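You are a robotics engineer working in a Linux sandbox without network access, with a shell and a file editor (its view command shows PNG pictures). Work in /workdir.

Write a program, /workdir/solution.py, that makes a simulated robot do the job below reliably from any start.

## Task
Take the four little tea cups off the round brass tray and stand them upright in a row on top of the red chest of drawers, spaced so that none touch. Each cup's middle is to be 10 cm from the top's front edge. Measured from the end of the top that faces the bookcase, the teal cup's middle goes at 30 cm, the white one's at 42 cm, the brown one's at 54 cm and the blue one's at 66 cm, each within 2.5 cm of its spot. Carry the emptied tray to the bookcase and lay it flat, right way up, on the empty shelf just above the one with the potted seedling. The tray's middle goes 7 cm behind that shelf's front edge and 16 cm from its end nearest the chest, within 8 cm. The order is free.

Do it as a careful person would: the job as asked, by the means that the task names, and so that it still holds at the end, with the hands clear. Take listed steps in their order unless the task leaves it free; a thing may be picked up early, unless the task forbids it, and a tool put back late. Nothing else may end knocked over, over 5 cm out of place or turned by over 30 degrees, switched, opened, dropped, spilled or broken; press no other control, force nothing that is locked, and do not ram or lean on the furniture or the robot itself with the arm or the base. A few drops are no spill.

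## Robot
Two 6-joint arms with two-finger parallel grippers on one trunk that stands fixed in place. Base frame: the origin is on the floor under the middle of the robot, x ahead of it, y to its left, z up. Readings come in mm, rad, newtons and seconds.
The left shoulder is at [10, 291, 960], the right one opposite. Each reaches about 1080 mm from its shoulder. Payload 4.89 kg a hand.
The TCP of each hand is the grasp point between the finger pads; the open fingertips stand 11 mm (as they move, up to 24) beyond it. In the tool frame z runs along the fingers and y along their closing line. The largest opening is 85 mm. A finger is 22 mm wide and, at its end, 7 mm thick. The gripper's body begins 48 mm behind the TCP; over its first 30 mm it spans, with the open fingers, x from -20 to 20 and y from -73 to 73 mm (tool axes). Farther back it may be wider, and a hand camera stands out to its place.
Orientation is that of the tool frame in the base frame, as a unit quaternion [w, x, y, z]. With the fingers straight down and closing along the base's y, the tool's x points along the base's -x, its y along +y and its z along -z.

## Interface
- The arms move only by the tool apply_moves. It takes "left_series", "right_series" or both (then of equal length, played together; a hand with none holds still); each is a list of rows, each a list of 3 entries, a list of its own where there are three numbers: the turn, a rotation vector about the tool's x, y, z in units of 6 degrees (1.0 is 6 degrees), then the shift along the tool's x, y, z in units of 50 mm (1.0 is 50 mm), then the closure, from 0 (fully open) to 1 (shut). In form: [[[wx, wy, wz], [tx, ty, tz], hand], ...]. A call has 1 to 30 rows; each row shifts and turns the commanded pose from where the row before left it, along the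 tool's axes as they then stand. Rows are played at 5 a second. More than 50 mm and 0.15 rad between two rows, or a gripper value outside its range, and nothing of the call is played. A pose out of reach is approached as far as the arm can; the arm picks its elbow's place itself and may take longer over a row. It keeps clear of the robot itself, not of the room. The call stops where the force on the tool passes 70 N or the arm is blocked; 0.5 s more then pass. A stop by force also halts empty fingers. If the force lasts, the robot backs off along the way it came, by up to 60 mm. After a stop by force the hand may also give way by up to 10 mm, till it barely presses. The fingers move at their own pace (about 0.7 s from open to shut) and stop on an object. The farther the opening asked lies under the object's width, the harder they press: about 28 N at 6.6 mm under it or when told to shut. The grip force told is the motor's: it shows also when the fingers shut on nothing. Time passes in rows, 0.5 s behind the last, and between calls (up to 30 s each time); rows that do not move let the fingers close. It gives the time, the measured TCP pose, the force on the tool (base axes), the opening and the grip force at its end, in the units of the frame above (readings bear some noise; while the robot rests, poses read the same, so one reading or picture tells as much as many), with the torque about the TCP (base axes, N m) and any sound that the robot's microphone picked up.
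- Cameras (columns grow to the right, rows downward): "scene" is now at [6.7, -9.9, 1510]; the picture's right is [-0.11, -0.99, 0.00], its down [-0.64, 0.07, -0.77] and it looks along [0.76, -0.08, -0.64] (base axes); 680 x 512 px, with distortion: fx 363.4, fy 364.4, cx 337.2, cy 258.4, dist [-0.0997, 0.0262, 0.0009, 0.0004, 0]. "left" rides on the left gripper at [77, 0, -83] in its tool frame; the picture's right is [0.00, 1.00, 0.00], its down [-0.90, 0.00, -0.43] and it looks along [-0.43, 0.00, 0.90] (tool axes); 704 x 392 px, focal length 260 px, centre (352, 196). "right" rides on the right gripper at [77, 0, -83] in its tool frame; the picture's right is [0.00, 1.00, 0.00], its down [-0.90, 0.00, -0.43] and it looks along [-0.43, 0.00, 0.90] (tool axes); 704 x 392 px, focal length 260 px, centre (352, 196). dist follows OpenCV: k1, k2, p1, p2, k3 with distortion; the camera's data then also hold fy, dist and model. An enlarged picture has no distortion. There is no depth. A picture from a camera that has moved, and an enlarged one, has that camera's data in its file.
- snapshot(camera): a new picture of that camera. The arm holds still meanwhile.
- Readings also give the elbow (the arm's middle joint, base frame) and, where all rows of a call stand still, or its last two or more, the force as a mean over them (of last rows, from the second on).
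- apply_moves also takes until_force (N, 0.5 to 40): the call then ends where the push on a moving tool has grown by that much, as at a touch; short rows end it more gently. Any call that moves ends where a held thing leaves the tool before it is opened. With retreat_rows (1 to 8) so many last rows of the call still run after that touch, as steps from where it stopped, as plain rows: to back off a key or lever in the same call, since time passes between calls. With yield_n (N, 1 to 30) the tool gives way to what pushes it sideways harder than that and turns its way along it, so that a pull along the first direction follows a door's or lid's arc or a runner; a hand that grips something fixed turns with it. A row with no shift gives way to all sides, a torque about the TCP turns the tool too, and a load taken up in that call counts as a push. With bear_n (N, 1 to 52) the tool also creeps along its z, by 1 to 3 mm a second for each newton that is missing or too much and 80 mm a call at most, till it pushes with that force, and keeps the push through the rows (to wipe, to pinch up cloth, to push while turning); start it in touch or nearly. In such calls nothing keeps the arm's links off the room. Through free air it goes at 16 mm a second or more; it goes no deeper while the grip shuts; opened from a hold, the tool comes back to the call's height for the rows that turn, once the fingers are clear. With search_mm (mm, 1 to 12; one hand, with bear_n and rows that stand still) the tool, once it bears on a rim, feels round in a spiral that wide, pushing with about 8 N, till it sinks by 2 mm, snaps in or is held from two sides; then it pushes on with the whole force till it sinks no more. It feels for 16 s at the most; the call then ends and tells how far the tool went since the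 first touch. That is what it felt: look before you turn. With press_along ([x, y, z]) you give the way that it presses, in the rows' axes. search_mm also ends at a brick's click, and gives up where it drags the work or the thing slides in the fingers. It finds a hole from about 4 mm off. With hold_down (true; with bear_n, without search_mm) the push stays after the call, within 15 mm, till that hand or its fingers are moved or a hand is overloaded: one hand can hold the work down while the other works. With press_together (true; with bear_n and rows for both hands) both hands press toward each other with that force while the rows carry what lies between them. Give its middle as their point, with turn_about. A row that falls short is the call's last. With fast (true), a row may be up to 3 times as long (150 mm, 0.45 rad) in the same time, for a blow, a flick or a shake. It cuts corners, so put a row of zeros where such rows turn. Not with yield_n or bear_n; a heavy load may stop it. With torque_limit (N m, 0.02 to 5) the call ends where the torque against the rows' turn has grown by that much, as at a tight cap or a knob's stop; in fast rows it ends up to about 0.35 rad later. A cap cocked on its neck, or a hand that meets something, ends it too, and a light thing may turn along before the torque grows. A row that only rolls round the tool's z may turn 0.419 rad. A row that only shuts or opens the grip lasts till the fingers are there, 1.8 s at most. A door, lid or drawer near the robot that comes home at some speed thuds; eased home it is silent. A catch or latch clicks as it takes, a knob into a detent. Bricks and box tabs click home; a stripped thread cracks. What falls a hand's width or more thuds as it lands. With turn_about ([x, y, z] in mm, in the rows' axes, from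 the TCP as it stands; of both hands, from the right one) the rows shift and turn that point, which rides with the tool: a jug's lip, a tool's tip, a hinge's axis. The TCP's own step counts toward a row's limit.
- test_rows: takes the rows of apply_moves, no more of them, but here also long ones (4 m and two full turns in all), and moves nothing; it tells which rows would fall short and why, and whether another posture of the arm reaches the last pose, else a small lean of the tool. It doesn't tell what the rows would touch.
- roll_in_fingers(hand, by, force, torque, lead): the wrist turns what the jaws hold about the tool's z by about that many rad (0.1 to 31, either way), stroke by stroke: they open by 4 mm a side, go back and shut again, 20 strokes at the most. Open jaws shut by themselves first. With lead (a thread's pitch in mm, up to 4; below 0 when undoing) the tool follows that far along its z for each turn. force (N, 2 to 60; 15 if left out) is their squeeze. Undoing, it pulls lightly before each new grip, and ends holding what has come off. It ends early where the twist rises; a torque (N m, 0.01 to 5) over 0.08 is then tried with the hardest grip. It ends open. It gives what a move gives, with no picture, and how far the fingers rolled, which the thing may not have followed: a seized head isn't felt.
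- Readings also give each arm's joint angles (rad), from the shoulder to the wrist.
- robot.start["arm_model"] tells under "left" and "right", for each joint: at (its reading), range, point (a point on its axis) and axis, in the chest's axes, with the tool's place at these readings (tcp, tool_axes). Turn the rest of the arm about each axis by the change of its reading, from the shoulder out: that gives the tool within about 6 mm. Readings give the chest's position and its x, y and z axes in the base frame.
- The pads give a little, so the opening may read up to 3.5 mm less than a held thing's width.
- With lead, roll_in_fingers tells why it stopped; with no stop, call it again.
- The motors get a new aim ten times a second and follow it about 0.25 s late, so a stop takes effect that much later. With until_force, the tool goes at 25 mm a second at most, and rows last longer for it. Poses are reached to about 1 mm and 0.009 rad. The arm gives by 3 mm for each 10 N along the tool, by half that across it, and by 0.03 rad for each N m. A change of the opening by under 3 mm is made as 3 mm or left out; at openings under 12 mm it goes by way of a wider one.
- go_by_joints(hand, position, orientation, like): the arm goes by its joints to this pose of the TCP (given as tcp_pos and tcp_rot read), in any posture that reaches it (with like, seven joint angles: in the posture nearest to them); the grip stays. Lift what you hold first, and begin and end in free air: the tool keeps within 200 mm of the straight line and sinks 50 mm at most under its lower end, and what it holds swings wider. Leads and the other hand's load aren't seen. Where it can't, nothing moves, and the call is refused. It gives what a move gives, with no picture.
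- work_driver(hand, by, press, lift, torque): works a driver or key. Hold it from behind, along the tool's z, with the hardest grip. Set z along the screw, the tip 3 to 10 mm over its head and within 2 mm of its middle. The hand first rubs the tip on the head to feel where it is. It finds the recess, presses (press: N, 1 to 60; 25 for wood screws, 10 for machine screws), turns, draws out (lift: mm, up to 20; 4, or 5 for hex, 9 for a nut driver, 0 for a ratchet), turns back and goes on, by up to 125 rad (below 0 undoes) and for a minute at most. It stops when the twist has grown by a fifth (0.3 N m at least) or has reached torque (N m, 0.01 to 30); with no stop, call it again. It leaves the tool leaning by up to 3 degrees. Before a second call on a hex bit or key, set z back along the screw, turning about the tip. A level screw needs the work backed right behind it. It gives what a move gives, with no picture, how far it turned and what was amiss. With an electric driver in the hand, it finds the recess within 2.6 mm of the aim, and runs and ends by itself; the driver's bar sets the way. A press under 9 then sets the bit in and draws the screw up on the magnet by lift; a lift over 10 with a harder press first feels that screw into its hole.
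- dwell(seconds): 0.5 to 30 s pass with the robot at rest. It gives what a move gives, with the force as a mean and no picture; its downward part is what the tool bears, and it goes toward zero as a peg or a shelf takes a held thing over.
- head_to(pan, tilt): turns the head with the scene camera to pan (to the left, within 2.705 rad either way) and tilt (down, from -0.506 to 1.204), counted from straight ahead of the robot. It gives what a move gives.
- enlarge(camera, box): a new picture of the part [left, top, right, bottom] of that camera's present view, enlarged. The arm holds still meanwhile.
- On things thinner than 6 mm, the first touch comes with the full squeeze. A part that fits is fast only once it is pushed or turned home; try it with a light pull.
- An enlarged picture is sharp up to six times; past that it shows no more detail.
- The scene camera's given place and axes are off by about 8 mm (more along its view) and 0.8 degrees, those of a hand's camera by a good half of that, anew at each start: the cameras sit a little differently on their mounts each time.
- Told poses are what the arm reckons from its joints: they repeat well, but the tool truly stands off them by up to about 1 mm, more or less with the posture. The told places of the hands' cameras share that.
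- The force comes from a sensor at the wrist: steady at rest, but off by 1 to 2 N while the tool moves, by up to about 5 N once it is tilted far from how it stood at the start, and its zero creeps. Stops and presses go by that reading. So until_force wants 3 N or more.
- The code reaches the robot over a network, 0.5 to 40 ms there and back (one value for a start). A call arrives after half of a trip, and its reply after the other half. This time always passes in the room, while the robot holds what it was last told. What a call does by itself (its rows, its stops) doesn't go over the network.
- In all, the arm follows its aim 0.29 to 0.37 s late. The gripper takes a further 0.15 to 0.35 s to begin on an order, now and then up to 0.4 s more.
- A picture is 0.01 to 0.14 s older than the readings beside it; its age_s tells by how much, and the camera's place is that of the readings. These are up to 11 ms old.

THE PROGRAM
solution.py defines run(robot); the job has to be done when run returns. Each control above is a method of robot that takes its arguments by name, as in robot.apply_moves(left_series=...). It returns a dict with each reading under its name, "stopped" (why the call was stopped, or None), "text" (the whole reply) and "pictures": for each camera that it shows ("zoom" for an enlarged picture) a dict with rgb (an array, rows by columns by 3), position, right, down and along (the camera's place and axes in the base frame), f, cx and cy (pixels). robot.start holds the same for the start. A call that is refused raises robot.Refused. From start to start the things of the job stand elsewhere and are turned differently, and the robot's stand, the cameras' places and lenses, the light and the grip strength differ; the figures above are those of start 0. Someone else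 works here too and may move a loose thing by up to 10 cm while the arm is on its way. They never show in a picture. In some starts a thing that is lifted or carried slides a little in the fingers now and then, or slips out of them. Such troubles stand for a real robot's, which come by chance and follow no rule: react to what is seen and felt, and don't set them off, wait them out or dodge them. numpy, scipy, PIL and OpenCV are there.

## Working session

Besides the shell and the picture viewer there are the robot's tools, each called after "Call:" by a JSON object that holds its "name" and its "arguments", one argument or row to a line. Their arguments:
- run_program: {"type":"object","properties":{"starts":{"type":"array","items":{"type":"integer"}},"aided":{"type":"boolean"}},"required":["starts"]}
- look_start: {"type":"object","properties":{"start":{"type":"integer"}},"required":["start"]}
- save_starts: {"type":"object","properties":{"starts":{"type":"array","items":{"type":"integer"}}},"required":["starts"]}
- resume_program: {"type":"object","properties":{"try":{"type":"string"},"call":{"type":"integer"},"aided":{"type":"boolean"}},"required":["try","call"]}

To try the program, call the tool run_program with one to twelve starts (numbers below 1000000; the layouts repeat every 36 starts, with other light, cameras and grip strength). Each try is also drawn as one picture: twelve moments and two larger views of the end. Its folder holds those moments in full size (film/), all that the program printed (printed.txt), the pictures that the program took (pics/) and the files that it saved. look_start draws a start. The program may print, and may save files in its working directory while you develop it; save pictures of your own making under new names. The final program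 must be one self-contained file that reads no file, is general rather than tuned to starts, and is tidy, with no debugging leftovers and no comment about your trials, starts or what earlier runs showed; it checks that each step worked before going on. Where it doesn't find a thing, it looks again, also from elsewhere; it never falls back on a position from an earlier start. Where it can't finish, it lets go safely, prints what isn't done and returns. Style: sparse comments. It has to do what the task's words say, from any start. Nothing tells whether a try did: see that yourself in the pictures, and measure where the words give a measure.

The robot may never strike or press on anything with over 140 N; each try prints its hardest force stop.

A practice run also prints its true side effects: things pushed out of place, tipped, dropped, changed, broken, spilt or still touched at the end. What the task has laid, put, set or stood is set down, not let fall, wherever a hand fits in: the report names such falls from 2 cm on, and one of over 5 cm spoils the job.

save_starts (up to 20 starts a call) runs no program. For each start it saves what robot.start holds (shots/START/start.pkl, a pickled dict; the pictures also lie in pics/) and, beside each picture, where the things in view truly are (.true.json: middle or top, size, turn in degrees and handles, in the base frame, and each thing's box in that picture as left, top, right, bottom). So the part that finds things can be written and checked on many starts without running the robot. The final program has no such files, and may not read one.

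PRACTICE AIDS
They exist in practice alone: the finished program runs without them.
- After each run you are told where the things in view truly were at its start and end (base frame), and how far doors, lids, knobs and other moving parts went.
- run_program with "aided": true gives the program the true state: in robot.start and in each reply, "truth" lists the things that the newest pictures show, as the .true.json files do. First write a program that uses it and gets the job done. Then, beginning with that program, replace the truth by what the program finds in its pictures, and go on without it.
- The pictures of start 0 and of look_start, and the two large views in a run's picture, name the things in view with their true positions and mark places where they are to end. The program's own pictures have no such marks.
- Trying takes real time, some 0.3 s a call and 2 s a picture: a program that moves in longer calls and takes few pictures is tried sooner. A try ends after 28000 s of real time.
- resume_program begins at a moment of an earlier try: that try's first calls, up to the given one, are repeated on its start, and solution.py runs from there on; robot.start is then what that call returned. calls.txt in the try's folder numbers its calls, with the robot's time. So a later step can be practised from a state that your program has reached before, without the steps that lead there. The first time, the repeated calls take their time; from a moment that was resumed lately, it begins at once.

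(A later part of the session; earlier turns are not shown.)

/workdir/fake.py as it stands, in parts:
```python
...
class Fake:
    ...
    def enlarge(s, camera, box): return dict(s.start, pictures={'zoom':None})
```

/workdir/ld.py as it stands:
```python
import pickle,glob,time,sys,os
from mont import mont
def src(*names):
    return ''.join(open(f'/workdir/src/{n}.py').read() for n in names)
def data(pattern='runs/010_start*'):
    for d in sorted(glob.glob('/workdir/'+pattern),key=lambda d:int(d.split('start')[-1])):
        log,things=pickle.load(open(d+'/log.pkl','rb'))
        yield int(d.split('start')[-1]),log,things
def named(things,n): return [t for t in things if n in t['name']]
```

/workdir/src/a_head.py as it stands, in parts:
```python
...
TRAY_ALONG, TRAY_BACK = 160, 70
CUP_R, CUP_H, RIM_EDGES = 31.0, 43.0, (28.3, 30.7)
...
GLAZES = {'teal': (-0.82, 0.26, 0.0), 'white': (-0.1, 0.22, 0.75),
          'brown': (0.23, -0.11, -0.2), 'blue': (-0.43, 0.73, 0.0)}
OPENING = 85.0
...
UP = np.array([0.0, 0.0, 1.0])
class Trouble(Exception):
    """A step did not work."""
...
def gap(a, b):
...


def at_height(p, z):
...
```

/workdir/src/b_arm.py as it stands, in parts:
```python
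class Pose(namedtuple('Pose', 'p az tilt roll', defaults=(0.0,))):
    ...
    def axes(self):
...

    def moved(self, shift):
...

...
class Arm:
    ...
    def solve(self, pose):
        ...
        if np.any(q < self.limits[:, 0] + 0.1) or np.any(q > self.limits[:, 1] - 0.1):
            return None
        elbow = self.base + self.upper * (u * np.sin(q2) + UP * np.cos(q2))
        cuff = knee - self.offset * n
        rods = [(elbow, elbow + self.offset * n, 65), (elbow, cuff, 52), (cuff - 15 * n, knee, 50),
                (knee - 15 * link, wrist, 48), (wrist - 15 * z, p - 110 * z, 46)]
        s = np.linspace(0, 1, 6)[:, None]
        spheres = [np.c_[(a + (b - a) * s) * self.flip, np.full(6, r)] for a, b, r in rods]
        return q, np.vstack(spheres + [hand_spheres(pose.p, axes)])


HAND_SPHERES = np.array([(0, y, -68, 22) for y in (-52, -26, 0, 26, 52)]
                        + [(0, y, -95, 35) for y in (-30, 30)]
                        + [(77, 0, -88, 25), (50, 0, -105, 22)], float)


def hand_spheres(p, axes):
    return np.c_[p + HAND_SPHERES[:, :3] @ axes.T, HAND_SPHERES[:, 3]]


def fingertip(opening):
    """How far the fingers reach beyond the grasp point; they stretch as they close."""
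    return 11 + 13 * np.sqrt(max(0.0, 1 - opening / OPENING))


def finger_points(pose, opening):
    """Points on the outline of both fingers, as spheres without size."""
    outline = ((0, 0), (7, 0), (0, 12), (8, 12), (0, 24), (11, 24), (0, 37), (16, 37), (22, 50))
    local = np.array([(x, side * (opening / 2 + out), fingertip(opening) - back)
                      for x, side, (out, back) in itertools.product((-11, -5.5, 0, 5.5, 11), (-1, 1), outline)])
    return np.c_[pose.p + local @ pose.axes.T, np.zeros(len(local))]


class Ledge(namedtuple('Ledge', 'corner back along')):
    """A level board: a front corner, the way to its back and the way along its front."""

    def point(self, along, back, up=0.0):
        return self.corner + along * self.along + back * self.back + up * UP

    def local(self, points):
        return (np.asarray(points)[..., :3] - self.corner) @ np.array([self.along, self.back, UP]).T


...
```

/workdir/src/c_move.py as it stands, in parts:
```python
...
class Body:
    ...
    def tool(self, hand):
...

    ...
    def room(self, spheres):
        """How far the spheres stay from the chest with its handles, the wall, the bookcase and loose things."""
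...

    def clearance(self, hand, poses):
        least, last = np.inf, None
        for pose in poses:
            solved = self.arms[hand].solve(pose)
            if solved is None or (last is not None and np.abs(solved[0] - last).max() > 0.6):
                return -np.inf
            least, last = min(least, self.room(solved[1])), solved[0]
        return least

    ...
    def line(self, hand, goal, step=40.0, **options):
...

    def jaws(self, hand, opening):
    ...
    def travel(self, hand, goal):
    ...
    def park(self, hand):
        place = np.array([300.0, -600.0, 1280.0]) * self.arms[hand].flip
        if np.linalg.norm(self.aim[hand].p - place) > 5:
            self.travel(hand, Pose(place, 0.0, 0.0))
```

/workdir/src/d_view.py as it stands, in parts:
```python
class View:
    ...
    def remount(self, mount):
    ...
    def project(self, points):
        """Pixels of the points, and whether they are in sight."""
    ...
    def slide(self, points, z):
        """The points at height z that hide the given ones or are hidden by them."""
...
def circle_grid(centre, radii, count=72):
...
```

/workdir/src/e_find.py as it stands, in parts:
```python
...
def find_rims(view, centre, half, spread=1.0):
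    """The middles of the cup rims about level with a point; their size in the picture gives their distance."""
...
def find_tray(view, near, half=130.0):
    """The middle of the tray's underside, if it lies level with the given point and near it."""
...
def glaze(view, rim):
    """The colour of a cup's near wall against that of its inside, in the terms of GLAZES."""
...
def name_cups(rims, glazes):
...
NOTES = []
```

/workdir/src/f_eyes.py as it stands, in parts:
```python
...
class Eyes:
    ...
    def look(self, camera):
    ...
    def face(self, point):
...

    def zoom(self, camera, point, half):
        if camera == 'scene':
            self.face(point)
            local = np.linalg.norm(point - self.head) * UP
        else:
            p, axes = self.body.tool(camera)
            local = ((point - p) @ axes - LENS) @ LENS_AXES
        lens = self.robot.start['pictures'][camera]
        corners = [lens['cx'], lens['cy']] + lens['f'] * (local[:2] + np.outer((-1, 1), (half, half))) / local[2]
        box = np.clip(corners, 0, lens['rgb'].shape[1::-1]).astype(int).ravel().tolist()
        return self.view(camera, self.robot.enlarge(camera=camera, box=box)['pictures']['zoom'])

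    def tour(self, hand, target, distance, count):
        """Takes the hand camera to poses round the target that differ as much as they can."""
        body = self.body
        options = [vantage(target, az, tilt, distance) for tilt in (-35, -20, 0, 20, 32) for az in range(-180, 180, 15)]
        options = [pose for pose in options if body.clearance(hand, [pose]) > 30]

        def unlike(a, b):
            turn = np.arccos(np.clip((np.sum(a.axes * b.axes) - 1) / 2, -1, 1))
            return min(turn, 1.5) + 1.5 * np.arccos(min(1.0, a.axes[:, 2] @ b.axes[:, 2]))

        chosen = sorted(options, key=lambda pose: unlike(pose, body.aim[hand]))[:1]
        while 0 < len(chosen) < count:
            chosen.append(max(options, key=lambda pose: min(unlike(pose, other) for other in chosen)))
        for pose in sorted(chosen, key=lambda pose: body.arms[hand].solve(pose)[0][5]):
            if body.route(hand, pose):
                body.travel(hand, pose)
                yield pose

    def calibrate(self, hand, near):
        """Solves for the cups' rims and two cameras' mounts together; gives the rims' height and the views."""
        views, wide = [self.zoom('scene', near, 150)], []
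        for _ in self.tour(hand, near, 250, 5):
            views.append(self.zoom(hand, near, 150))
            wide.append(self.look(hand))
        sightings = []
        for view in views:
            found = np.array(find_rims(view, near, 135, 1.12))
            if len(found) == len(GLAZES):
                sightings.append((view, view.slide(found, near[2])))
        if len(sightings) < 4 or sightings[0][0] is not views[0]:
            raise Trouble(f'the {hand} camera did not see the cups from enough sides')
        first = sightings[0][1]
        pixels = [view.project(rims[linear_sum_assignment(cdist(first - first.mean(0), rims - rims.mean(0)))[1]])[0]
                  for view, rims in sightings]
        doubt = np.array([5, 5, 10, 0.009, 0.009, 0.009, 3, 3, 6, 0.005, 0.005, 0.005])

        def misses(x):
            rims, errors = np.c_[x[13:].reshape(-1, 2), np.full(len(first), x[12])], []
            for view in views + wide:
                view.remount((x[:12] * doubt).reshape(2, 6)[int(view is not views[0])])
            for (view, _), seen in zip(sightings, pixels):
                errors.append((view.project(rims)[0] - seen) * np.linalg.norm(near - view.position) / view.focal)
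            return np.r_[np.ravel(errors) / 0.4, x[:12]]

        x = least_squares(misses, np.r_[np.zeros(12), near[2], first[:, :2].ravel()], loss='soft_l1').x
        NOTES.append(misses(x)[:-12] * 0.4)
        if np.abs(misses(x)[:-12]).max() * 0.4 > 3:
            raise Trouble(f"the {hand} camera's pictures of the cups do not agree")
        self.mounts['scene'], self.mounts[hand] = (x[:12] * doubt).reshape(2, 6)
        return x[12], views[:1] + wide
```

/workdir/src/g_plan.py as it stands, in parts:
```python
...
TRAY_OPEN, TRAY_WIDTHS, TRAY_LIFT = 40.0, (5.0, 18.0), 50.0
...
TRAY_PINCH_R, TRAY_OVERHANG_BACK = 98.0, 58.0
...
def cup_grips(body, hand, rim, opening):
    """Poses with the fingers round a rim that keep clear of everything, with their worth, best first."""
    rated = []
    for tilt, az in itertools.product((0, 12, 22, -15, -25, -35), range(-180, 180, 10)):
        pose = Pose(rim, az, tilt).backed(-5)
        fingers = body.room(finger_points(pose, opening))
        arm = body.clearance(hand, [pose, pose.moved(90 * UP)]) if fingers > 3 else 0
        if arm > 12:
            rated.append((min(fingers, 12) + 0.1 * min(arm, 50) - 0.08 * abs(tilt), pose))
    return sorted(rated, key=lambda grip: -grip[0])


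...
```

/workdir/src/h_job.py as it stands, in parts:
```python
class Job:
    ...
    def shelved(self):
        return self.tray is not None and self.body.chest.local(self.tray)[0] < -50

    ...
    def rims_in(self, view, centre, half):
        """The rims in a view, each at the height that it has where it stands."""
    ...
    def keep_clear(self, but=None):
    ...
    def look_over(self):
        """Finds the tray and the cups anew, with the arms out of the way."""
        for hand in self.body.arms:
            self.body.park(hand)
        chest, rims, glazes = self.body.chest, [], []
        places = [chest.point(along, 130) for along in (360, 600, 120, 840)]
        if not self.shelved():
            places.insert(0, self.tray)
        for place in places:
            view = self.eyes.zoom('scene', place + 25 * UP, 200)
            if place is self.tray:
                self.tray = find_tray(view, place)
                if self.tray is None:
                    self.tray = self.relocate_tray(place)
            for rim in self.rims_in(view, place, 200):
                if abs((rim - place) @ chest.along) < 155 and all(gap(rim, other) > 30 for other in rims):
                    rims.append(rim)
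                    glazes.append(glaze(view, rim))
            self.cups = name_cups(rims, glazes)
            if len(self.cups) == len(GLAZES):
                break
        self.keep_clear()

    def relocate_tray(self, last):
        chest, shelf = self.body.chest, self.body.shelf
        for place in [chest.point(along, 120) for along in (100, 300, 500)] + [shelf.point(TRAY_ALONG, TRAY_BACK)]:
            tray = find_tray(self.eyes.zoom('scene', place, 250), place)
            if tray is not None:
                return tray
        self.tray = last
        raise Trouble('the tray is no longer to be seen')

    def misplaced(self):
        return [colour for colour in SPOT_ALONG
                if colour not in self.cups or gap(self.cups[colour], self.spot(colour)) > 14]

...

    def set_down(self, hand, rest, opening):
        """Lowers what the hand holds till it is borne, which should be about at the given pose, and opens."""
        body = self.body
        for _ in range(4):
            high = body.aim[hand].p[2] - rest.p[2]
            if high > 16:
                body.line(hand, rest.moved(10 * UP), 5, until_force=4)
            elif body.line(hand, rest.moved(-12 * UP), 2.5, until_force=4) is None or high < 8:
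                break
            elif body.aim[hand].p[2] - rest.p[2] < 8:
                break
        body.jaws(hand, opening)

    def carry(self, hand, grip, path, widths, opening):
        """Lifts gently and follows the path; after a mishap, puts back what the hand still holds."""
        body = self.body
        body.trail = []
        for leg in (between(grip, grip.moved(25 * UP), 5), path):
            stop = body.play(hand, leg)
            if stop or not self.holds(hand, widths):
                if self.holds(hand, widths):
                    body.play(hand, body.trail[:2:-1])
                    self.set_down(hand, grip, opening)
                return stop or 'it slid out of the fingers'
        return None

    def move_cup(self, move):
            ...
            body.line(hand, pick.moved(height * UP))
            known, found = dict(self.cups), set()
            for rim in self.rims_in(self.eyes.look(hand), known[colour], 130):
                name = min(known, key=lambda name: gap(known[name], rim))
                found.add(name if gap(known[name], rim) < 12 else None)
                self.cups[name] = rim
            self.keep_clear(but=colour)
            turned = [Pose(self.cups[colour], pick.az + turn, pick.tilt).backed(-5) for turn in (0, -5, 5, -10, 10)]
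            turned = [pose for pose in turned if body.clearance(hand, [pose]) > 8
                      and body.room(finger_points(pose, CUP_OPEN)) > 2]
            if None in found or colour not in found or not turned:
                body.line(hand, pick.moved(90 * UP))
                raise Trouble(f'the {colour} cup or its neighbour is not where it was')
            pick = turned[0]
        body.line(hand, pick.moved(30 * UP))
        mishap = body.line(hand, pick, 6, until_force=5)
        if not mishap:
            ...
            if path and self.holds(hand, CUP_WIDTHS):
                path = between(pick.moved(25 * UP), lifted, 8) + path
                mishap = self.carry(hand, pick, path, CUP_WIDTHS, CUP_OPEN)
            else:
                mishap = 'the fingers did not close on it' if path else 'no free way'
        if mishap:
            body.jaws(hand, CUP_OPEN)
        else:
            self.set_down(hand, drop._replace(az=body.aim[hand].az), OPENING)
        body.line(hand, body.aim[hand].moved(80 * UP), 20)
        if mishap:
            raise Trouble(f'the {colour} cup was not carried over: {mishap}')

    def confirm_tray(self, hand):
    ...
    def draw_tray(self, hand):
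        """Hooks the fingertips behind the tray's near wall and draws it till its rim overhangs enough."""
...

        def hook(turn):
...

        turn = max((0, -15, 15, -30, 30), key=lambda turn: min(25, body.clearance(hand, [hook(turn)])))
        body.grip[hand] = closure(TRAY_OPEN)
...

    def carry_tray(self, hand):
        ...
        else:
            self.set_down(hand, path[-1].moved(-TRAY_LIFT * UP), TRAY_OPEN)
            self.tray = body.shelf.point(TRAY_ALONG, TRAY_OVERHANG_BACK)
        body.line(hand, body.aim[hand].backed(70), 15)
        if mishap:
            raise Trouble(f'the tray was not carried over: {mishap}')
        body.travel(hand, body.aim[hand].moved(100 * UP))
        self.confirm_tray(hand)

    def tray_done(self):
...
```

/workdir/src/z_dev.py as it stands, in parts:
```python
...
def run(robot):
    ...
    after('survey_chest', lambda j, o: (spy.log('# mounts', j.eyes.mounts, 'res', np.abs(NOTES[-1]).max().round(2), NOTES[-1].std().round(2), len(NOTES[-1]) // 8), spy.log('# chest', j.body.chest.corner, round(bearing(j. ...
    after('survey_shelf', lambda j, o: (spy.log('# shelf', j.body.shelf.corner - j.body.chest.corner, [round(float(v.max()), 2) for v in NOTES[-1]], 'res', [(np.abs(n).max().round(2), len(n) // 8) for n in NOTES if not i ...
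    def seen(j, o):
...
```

View /workdir/pics/m.png

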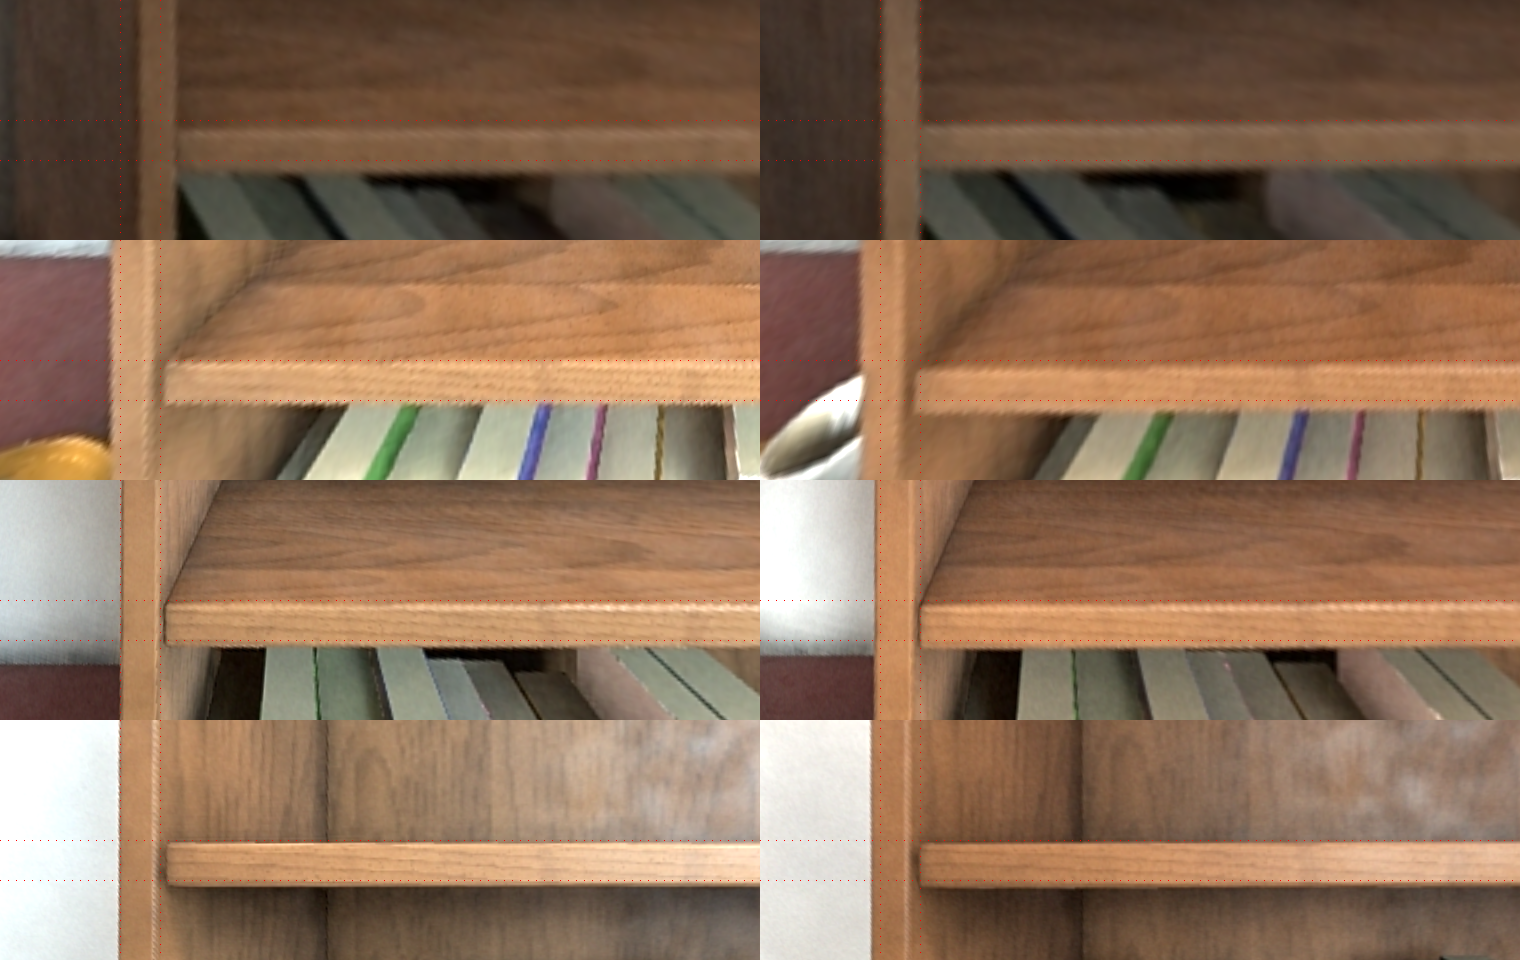

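```bash
cd /workdir && cat > ed.py <<'EOF'
def sub(name, old, new, count=1):
    p=f'/workdir/src/{name}.py'; s=open(p).read()
    assert s.count(old)>=1, (name, old[:60])
    assert count!=1 or s.count(old)==1, ('many', old[:60])
    open(p,'w').write(s.replace(old,new))
def block(name, start, end, new):
    p=f'/workdir/src/{name}.py'; s=open(p).read()
    i=s.index(start); j=s.index(end,i+1) if end else len(s)
    open(p,'w').write(s[:i]+new+s[j:])
EOF
python3 - <<'EOF'
from ed import *
sub('c_move','''    def clearance(self, hand, poses):
        least, last = np.inf, None''','''    def clearance(self, hand, poses, fingers=True):
        least, last = np.inf, None''')
sub('c_move','''            least, last = min(least, self.room(solved[1])), solved[0]
''','''            spheres = np.vstack([solved[1], carried(FINGER_SPHERES, pose)]) if fingers else solved[1]
            least, last = min(least, self.room(spheres)), solved[0]
''')
sub('c_move',"np.array([300.0, -600.0, 1280.0])","np.array([330.0, -440.0, 900.0])")
sub('b_arm',"[hand_spheres(pose.p, axes)])","[carried(HAND_SPHERES, pose)])")
block('b_arm','def hand_spheres','def fingertip','''def carried(spheres, pose):
    return np.c_[pose.p + spheres[:, :3] @ pose.axes.T, spheres[:, 3]]


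''')
sub('b_arm','''(50, 0, -105, 22)], float)
''','''(50, 0, -105, 22)], float)
FINGER_SPHERES = np.array([(0, y, z, 16) for y in (-40, 0, 40) for z in (-28, 4)], float)
''')
block('b_arm','    local = np.array([(x, side','class Ledge','''    grid = itertools.product((-11, -5.5, 0, 5.5, 11), (-1, 1), outline)
    return carried(np.array([(x, side * (opening / 2 + out), fingertip(opening) - back, 0)
                             for x, side, (out, back) in grid]), pose)


''')
sub('g_plan',"pose.moved(90 * UP)]) if fingers","pose.moved(90 * UP)], fingers=False) if fingers")
sub('h_job',"if body.clearance(hand, [pose]) > 8","if body.clearance(hand, [pose], fingers=False) > 8")
sub('h_job',"min(25, body.clearance(hand, [hook(turn)]))","min(25, body.clearance(hand, [hook(turn)], False))")

block('f_eyes','    def zoom(','    def tour','''    def enlarge(self, camera, low, high):
        size = self.robot.start['pictures'][camera]['rgb'].shape[1::-1]
        box = np.clip([low, high], 0, size).astype(int).ravel().tolist()
        return self.view(camera, self.robot.enlarge(camera=camera, box=box)['pictures']['zoom'])

    def zoom(self, point, half):
        """Turns the head to a point and enlarges what lies round it."""
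        self.face(point)
        lens = self.robot.start['pictures']['scene']
        middle, reach = np.array([lens['cx'], lens['cy']]), lens['f'] * half / np.linalg.norm(point - self.head)
        return self.enlarge('scene', middle - (reach, 0.75 * reach), middle + (reach, 0.75 * reach))

''')
block('f_eyes','    def calibrate',None,'''    def calibrate(self, hand, near):
        """Solves for the cups' rims and two cameras' mounts together; gives the rims' height and the views."""
        views, sightings = [], []
        for pose in itertools.chain([None], self.tour(hand, near, 240, 5)):
            views.append(self.look(hand) if pose else self.zoom(near, 150))
            view, rims = views[-1], find_rims(views[-1], near, 135, 1.12)
            if pose and len(rims) == len(GLAZES):
                pixels = np.vstack([view.project(circle_grid(rim, [CUP_R + 8]))[0][:, 0] for rim in rims])
                view = self.enlarge(hand, pixels.min(0), pixels.max(0))
                rims = find_rims(view, np.mean(rims, axis=0), 135, 1.03)
            if len(rims) == len(GLAZES):
                sightings.append((view, view.slide(np.array(rims), near[2])))
        if len(sightings) < 4 or sightings[0][0] is not views[0]:
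            raise Trouble(f'the {hand} camera did not see the cups from enough sides')
        first = sightings[0][1]
        pixels = [view.project(rims[linear_sum_assignment(cdist(first - first.mean(0), rims - rims.mean(0)))[1]])[0]
                  for view, rims in sightings]
        # The unknowns: both mounts in units of their doubt, the rims' common height, the rims' places.
        doubt = np.array([[5, 5, 10, 0.009, 0.009, 0.009], [3, 3, 6, 0.005, 0.005, 0.005]])

        def misses(x):
            mounts, rims = x[:12].reshape(2, 6) * doubt, np.c_[x[13:].reshape(-1, 2), np.full(len(first), x[12])]
            errors = []
            for i, ((view, _), seen) in enumerate(zip(sightings, pixels)):
                view.remount(mounts[min(i, 1)])
                errors.append((view.project(rims)[0] - seen) * np.linalg.norm(near - view.position) / view.focal)
            return np.r_[np.ravel(errors), 0.4 * x[:12]]

        fit = least_squares(misses, np.r_[np.zeros(12), near[2], first[:, :2].ravel()], loss='soft_l1', f_scale=0.6)
        NOTES.append(fit.fun[:-12])
        if np.sort(np.abs(fit.fun[:-12]))[-2] > 3:
            raise Trouble(f"the {hand} camera's pictures of the cups do not agree")
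        self.mounts['scene'], self.mounts[hand] = fit.x[:12].reshape(2, 6) * doubt
        for i, view in enumerate(views):
            view.remount(self.mounts[hand if i else 'scene'])
        return fit.x[12], views
''')
sub('h_job',"zoom('scene', ","zoom(",3)
block('h_job','    def set_down','    def carry(','''    def set_down(self, hand, rest, force, opening):
        """Lowers what the hand holds till it is borne, which should be about at the given pose, and opens."""
        if not self.body.line(hand, rest.moved(12 * UP), 5, until_force=force):
            self.body.line(hand, rest.moved(-14 * UP), 2.5, until_force=force)
        self.body.jaws(hand, opening)

''')
sub('h_job',"self.set_down(hand, grip, opening)","self.set_down(hand, grip, 6, opening)")
sub('h_job',"drop._replace(az=body.aim[hand].az), OPENING)","drop, 4, OPENING)")
sub('h_job','''            self.set_down(hand, path[-1].moved(-TRAY_LIFT * UP), TRAY_OPEN)
            self.tray = body.shelf.point(TRAY_ALONG, TRAY_OVERHANG_BACK)
''','''            self.set_down(hand, path[-1].moved(-TRAY_LIFT * UP), 6, TRAY_OPEN)
            self.tray = at_height(body.shelf.point(TRAY_ALONG, TRAY_OVERHANG_BACK), body.tool(hand)[0][2] - 9)
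''')
sub('h_job','''        body.travel(hand, body.aim[hand].moved(100 * UP))
        self.confirm_tray(hand)
''','')
block('h_job','        chest, rims, glazes = self.body.chest','    def misplaced','''        chest, rims, glazes = self.body.chest, [], []
        views = [self.see_tray()]
        places = [self.tray] + [chest.point(along, 130) for along in (360, 600, 120, 840)]
        for place in places[self.shelved():]:
            view = views[0] if place is self.tray else self.eyes.zoom(place + 25 * UP, 200)
            for rim in self.rims_in(view, place, 200):
                if abs((rim - place) @ chest.along) < 155 and all(gap(rim, other) > 30 for other in rims):
                    rims.append(rim)
                    glazes.append(glaze(view, rim))
            self.cups = name_cups(rims, glazes)
            if len(self.cups) == len(GLAZES):
                break
        self.keep_clear()

    def see_tray(self):
        """Finds the tray where it was last or else elsewhere; gives a picture with the tray in its middle."""
        chest, shelf = self.body.chest, self.body.shelf
        for place in ([self.tray] + [chest.point(along, 120) for along in (100, 300, 500)]
                      + [shelf.point(TRAY_ALONG, TRAY_BACK)]):
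            view = self.eyes.zoom(place + 25 * UP, 200)
            tray = find_tray(view, place)
            if tray is not None:
                self.tray = tray
                return view if gap(tray, place) < 50 else self.eyes.zoom(tray + 25 * UP, 200)
        raise Trouble('the tray is no longer to be seen')

''')
sub('h_job','''        views = [self.see_tray()]
''','''        tray_view = self.see_tray()
''')
sub('h_job','view = views[0] if place is self.tray','view = tray_view if place is self.tray')
sub('h_job',"        return self.tray is not None and self.body.chest.local(self.tray)[0] < -50","        return self.tray is not None and bool(self.body.chest.local(self.tray)[0] < -50)")
sub('z_dev',"[71, -70, 190]","[78, -70, 190]")
EOF
sed -i 's/b.clearance(.right.,\[hook\])/b.clearance("right",[hook],False)/; s/,250,5/,240,5/g' t_fake.py
(python3 t_fake.py $(seq 0 17) > /tmp/f1.txt 2>&1 & python3 t_fake.py $(seq 18 35) > /tmp/f2.txt 2>&1; wait); cat /tmp/f1.txt /tmp/f2.txt | tr -d "'," | sed -E 's/\[(\(-?[0-9]+ -?[0-9]+\) ?){5}\]/5/g'
```

```text
0 [ 639. -240.] 5 2 5 [5 -25 -5] [(l 0 20) (l 0 28) (l 0 28) (l 12 26)] [] 72 21 (-28 0 -12 -4.0) 61.0 4s
1 [ 589. -290.] 5 2 5 [5 -25 -5] [(l 0 22) (l 0 28) (l 12 19) (l 22 25)] [] 70 21 (-30 0 -12 -4.0) 61.0 5s
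2 [ 639. -290.] 5 2 5 [5 -25 -5] [(l 0 20) (l 12 22) (l 12 17) (l -25 25)] [] 70 21 (-30 0 -12 -4.0) 61.0 4s
3 [ 589. -240.] 5 2 5 [5 -25 25] [(l 0 17) (l 0 28) (l 12 26) (l 12 26)] [] 70 21 (-30 0 -12 -4.0) 61.0 5s
4 [ 589. -290.] 5 2 5 [5 -25 -5] [(l 0 18) (l 0 28) (l 0 27) (l 12 26)] [] 72 21 (-30 0 -12 -4.0) 61.0 5s
5 [ 589. -140.] 5 2 5 [5 -25 -20] [(l 0 18) (l 0 28) (l 12 20) (l 12 26)] [] 70 21 (-24 8 -12 -4.0) 61.0 5s
6 [ 689. -240.] 5 2 5 [5 -25 10] [(l 12 15) (l -15 26) (l -35 12) (l -35 21)] [] 70 21 (-24 0 -12 -4.0) 61.0 4s
7 [ 689. -190.] 5 2 5 [5 -25 10] [(l 0 20) (l 12 21) (l -15 25) (l -35 25)] [] 70 21 (-24 0 -12 -4.0) 61.0 4s
8 [ 589. -190.] 5 2 5 [5 -25 25] [(l 0 20) (l 0 28) (l 0 28) (l 0 28)] [] 72 21 (-28 2 -12 -4.0) 61.0 5s
9 [ 639. -190.] 5 2 5 [5 -25 10] [(l 0 17) (l 0 25) (l 12 26) (l -15 26)] [] 70 21 (-26 0 -12 -4.0) 61.0 5s
10 [ 589. -290.] 5 2 5 [5 -25 -5] [(l 0 21) (l 12 26) (l 22 12) (l 22 25)] [] 70 21 (-30 0 -12 -4.0) 61.0 5s
11 [ 589. -340.] 5 2 5 [5 -25 25] [(l 0 18) (l 12 16) (l 12 26) (l 22 25)] [] 72 21 (-30 0 -12 -4.0) 61.0 6s
12 [ 639. -240.] 5 2 5 [5 -25 -5] [(l 12 17) (l 12 14) (l 22 18) (l -35 25)] [] 70 21 (-28 0 -12 -4.0) 61.0 5s
13 [ 639. -340.] 5 1 5 [5 -25 -5] [(l -35 13) (l -15 26) (l -35 8) (l -35 25)] [] 70 21 (-30 0 -12 -4.0) 61.0 4s
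14 [ 639. -340.] 5 2 5 [5 -25 -5] [(l 22 15) (l -15 26) (l -35 7) (r -35 25)] [] 70 21 (-30 0 -12 -4.0) 61.0 4s
15 [ 639. -190.] 5 2 5 [5 -25 10] [(l 0 20) (l 0 28) (l 0 28) (l 12 26)] [] 72 21 (-26 0 -12 -4.0) 61.0 4s
16 [ 589. -340.] 5 2 5 [5 -25 25] [(l 12 13) (l 12 26) (l 22 17) (l -35 25)] [] 70 21 (-30 0 -12 -4.0) 61.0 5s
17 [ 639. -240.] 5 2 5 [5 -25 -5] [(l 0 20) (l 0 28) (l 0 28) (l 12 26)] [] 72 21 (-28 0 -12 -4.0) 61.0 4s
18 [ 589. -240.] 5 2 5 [5 -25 25] [(l 0 20) (l 0 28) (l 0 28) (l 12 26)] [] 72 21 (-30 0 -12 -4.0) 61.0 4s
19 [ 589. -290.] 5 2 5 [5 -25 -5] [(l 0 22) (l 12 24) (l 12 26) (l 22 25)] [] 70 21 (-30 0 -12 -4.0) 61.0 5s
20 [ 639. -290.] 5 2 5 [5 -25 -5] [(l 12 12) (l 12 26) (l -15 26) (l -35 25)] [] 71 21 (-30 0 -12 -4.0) 61.0 4s
21 [ 589. -240.] 5 2 5 [5 -25 25] [(l 0 17) (l 0 25) (l 12 16) (l -15 26)] [] 71 21 (-30 0 -12 -4.0) 61.0 5s
22 [ 589. -140.] 5 2 5 [5 -25 -20] [(l 0 20) (l 0 28) (l 0 28) (l 0 28)] [] 70 21 (-24 8 -12 -4.0) 61.0 5s
23 [ 589. -190.] 5 2 5 [5 -25 25] [(l 0 17) (l 0 28) (l -15 26) (l 12 26)] [] 70 21 (-28 2 -12 -4.0) 61.0 5s
24 [ 589. -240.] 5 2 5 [5 -25 25] [(l 0 20) (l 0 28) (l 0 28) (l 12 26)] [] 72 21 (-30 0 -12 -4.0) 61.0 5s
25 [ 589. -240.] 5 2 5 [5 -25 25] [(l 0 15) (l 12 26) (l 12 15) (l -15 26)] [] 70 21 (-30 0 -12 -4.0) 61.0 4s
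26 [ 639. -240.] 5 2 5 [5 -25 -5] [(l 0 20) (l 0 28) (l 0 28) (l 12 26)] [] 72 21 (-28 0 -12 -4.0) 61.0 4s
27 [ 589. -190.] 5 2 5 [5 -25 25] [(l 0 22) (l 0 28) (l 0 27) (l 12 26)] [] 70 21 (-28 2 -12 -4.0) 61.0 5s
28 [ 639. -190.] 5 2 5 [5 -25 10] [(l 0 21) (l 0 28) (l 12 17) (l -15 26)] [] 70 21 (-26 0 -12 -4.0) 61.0 5s
29 [ 639. -290.] 5 2 5 [5 -25 -5] [(l 0 17) (l 12 13) (l 12 15) (l 22 25)] [] 70 21 (-30 0 -12 -4.0) 61.0 4s
30 [ 589. -140.] 5 2 5 [5 -25 -20] [(l 0 20) (l 0 28) (l 0 26) (l 12 26)] [] 70 21 (-24 8 -12 -4.0) 61.0 5s
31 [ 589. -190.] 5 2 5 [5 -25 25] [(l 0 16) (l 0 28) (l 0 23) (l 12 26)] [] 70 21 (-28 2 -12 -4.0) 61.0 5s
32 [ 639. -290.] 5 2 5 [5 -25 -5] [(l 12 17) (l 22 18) (l 22 25) (l -35 25)] [] 70 21 (-30 0 -12 -4.0) 61.0 4s
33 [ 689. -240.] 5 2 5 [5 -25 10] [(l 12 17) (l -15 26) (l 22 15) (l -35 25)] [] 70 21 (-24 0 -12 -4.0) 61.0 4s
34 [ 639. -340.] 5 1 5 [5 -25 -5] [(l 22 13) (l 12 26) (l -35 7) (l -35 25)] [] 70 21 (-30 0 -12 -4.0) 61.0 4s
35 [ 639. -290.] 5 2 5 [5 -25 -5] [(l 12 19) (l -15 26) (l 22 13) (l -35 25)] [] 70 21 (-30 0 -12 -4.0) 61.0 4s
```

```bash
cd /workdir && ls && wc -l src/*.py && cat src/a_head.py src/b_arm.py
```

```text
dev.sh
devlib.py
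dl.py
ed.py
fake.py
ld.py
mk.sh
mont.py
mounts.pkl
pics
prog.py
runs
shots
solution.py
src
src_old
start0
t1.py
t10.py
t11.py
t2.py
t3.py
t4.py
t5.py
t6.py
t7.py
t8.py
t9.py
t_fake.py
t_ik.py
t_plan.py
t_plan2.py
tab.py
v1.py
   53 src/a_head.py
  122 src/b_arm.py
  118 src/c_move.py
   64 src/collect.py
  119 src/d_view.py
  160 src/e_find.py
   14 src/exp.py
   92 src/f_eyes.py
   62 src/g_plan.py
  318 src/h_job.py
  163 src/proto.py
   66 src/z_dev.py
 1351 total
"""Stands four tea cups in a row on the red chest and shelves their brass tray."""
import itertools
from collections import namedtuple

import cv2
import numpy as np
from scipy import ndimage
from scipy.optimize import least_squares, linear_sum_assignment
from scipy.spatial.distance import cdist
from scipy.spatial.transform import Rotation

# Lengths are in mm and angles in degrees, unless said otherwise.
SPOT_ALONG, SPOT_BACK = {'teal': 300, 'white': 420, 'brown': 540, 'blue': 660}, 100
TRAY_ALONG, TRAY_BACK = 160, 70

CUP_R, CUP_H, RIM_EDGES = 31.0, 43.0, (28.3, 30.7)
TRAY_R, TRAY_RIM, TRAY_FLOOR = 110.0, 18.0, 5.0
# Log ratios of a cup's wall to its cream inside: red over green, blue over green, brightness.
GLAZES = {'teal': (-0.82, 0.26, 0.0), 'white': (-0.1, 0.22, 0.75),
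          'brown': (0.23, -0.11, -0.2), 'blue': (-0.43, 0.73, 0.0)}

OPENING = 85.0
LENS = np.array([77.0, 0.0, -83.0])
LENS_AXES = np.array([[0, 1, 0], [-0.9025, 0, -0.4307], [-0.4307, 0, 0.9025]]).T
UP = np.array([0.0, 0.0, 1.0])


class Trouble(Exception):
    """A step did not work."""


def unit(v):
    return v / (np.linalg.norm(v, axis=-1, keepdims=True) + 1e-12)


def heading(az):
    return np.array([np.cos(np.radians(az)), np.sin(np.radians(az)), 0.0])


def bearing(v):
    return float(np.degrees(np.arctan2(v[1], v[0])))


def wrap(angle):
    return (angle + 180.0) % 360.0 - 180.0


def gap(a, b):
    return float(np.hypot(a[0] - b[0], a[1] - b[1]))


def at_height(p, z):
    return np.array([p[0], p[1], z], float)

class Pose(namedtuple('Pose', 'p az tilt roll', defaults=(0.0,))):
    """The fingers lean from straight down by tilt towards az, and roll about themselves."""

    @property
    def axes(self):
        u, t, r = heading(self.az), np.radians(self.tilt), np.radians(self.roll)
        z = u * np.sin(t) - UP * np.cos(t)
        x = -u * np.cos(t) - UP * np.sin(t)
        y = np.array([-u[1], u[0], 0.0])
        return np.array([x * np.cos(r) + y * np.sin(r), y * np.cos(r) - x * np.sin(r), z]).T

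    def moved(self, shift):
        return self._replace(p=self.p + shift)

    def backed(self, distance):
        return self.moved(-distance * self.axes[:, 2])


def between(a, b, step=40.0, turn=7.0):
    swing = abs(b.az - a.az) + abs(b.tilt - a.tilt) + abs(b.roll - a.roll)
    n = max(1, int(np.ceil(max(np.linalg.norm(b.p - a.p) / step, swing / turn))))
    return [Pose(*(u + (v - u) * i / n for u, v in zip(a, b))) for i in range(1, n + 1)]


class Arm:
    """Closed-form kinematics of one arm in its elbow-up posture."""

    def __init__(self, start, hand):
        model = start['arm_model'][hand]
        self.flip = np.array([1.0, -1.0 if hand == 'left' else 1.0, 1.0])
        origin = np.array(start['chest position'])
        point = (np.array(model['point']) + origin) * self.flip
        tcp = (np.array(model['tcp']) + origin) * self.flip
        q1 = model['at'][0]
        side = np.array([-np.sin(q1), np.cos(q1), 0.0])
        in_plane = lambda v: np.linalg.norm(v - side * (v @ side))
        self.base = point[0]
        self.upper, self.fore = in_plane(point[3] - point[1]), in_plane(point[4] - point[3])
        self.offset = (point[5] - point[0]) @ side
        fifth = unit(np.array(model['axis'][5]) * self.flip)
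        wrist = point[5] + fifth * ((tcp - point[5]) @ fifth)
        self.link, self.reach = np.linalg.norm(wrist - point[5]), np.linalg.norm(tcp - wrist)
        self.limits = np.delete(np.array(model['range']), 2, axis=0)

    def solve(self, pose):
        """Joint angles (rad) and spheres round the links, or None if the pose is awkward."""
        axes = pose.axes
        p, x, z = pose.p * self.flip, axes[:, 0] * self.flip, axes[:, 2] * self.flip
        wrist = p - self.reach * z
        d = wrist - self.base
        rho = np.hypot(d[0], d[1])
        if rho < self.offset + 60:
            return None
        q1 = np.arctan2(d[1], d[0]) - np.arcsin(self.offset / rho)
        u, n = np.array([np.cos(q1), np.sin(q1), 0]), np.array([-np.sin(q1), np.cos(q1), 0])
        lean = np.arctan2(z @ u, -z[2])
        link = u * np.cos(lean) + UP * np.sin(lean)
        knee = wrist - self.link * link
        h, v = (knee - self.base) @ u, knee[2] - self.base[2]
        bend = (h * h + v * v - self.upper ** 2 - self.fore ** 2) / (2 * self.upper * self.fore)
        if not -0.93 < bend < 0.93 or abs(z @ n) > 0.94:
            return None
        q3 = np.arccos(bend)
        q2 = np.arctan2(h, v) - np.arctan2(self.fore * np.sin(q3), self.upper + self.fore * bend)
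        across = link[[2, 0, 1]] * z[[1, 2, 0]] - link[[1, 2, 0]] * z[[2, 0, 1]]
        q = np.array([q1, q2, q3, lean + q2 + q3, np.pi / 2 - np.arcsin(z @ n),
                      np.arctan2(-across @ x, -link @ x)])
        if np.any(q < self.limits[:, 0] + 0.1) or np.any(q > self.limits[:, 1] - 0.1):
            return None
        elbow = self.base + self.upper * (u * np.sin(q2) + UP * np.cos(q2))
        cuff = knee - self.offset * n
        rods = [(elbow, elbow + self.offset * n, 65), (elbow, cuff, 52), (cuff - 15 * n, knee, 50),
                (knee - 15 * link, wrist, 48), (wrist - 15 * z, p - 110 * z, 46)]
        s = np.linspace(0, 1, 6)[:, None]
        spheres = [np.c_[(a + (b - a) * s) * self.flip, np.full(6, r)] for a, b, r in rods]
        return q, np.vstack(spheres + [carried(HAND_SPHERES, pose)])


HAND_SPHERES = np.array([(0, y, -68, 22) for y in (-52, -26, 0, 26, 52)]
                        + [(0, y, -95, 35) for y in (-30, 30)]
                        + [(77, 0, -88, 25), (50, 0, -105, 22)], float)
FINGER_SPHERES = np.array([(0, y, z, 16) for y in (-40, 0, 40) for z in (-28, 4)], float)


def carried(spheres, pose):
    return np.c_[pose.p + spheres[:, :3] @ pose.axes.T, spheres[:, 3]]


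def fingertip(opening):
    """How far the fingers reach beyond the grasp point; they stretch as they close."""
    return 11 + 13 * np.sqrt(max(0.0, 1 - opening / OPENING))


def finger_points(pose, opening):
    """Points on the outline of both fingers, as spheres without size."""
    outline = ((0, 0), (7, 0), (0, 12), (8, 12), (0, 24), (11, 24), (0, 37), (16, 37), (22, 50))
    grid = itertools.product((-11, -5.5, 0, 5.5, 11), (-1, 1), outline)
    return carried(np.array([(x, side * (opening / 2 + out), fingertip(opening) - back, 0)
                             for x, side, (out, back) in grid]), pose)


class Ledge(namedtuple('Ledge', 'corner back along')):
    """A level board: a front corner, the way to its back and the way along its front."""

    def point(self, along, back, up=0.0):
        return self.corner + along * self.along + back * self.back + up * UP

    def local(self, points):
        return (np.asarray(points)[..., :3] - self.corner) @ np.array([self.along, self.back, UP]).T


def box_distance(points, low, high):
    outside = np.maximum(np.asarray(low) - points, points - np.asarray(high))
    return np.linalg.norm(np.maximum(outside, 0), axis=-1) + np.minimum(outside.max(-1), 0)



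def post_distance(points, posts):
    """From each point to the nearest upright cylinder, given as x, y, top and radius."""
    side, above = cdist(points[:, :2], posts[:, :2]) - posts[:, 3], points[:, 2:3] - posts[:, 2]
    return (np.hypot(np.maximum(side, 0), np.maximum(above, 0)) + np.minimum(np.maximum(side, above), 0)).min(1)
```

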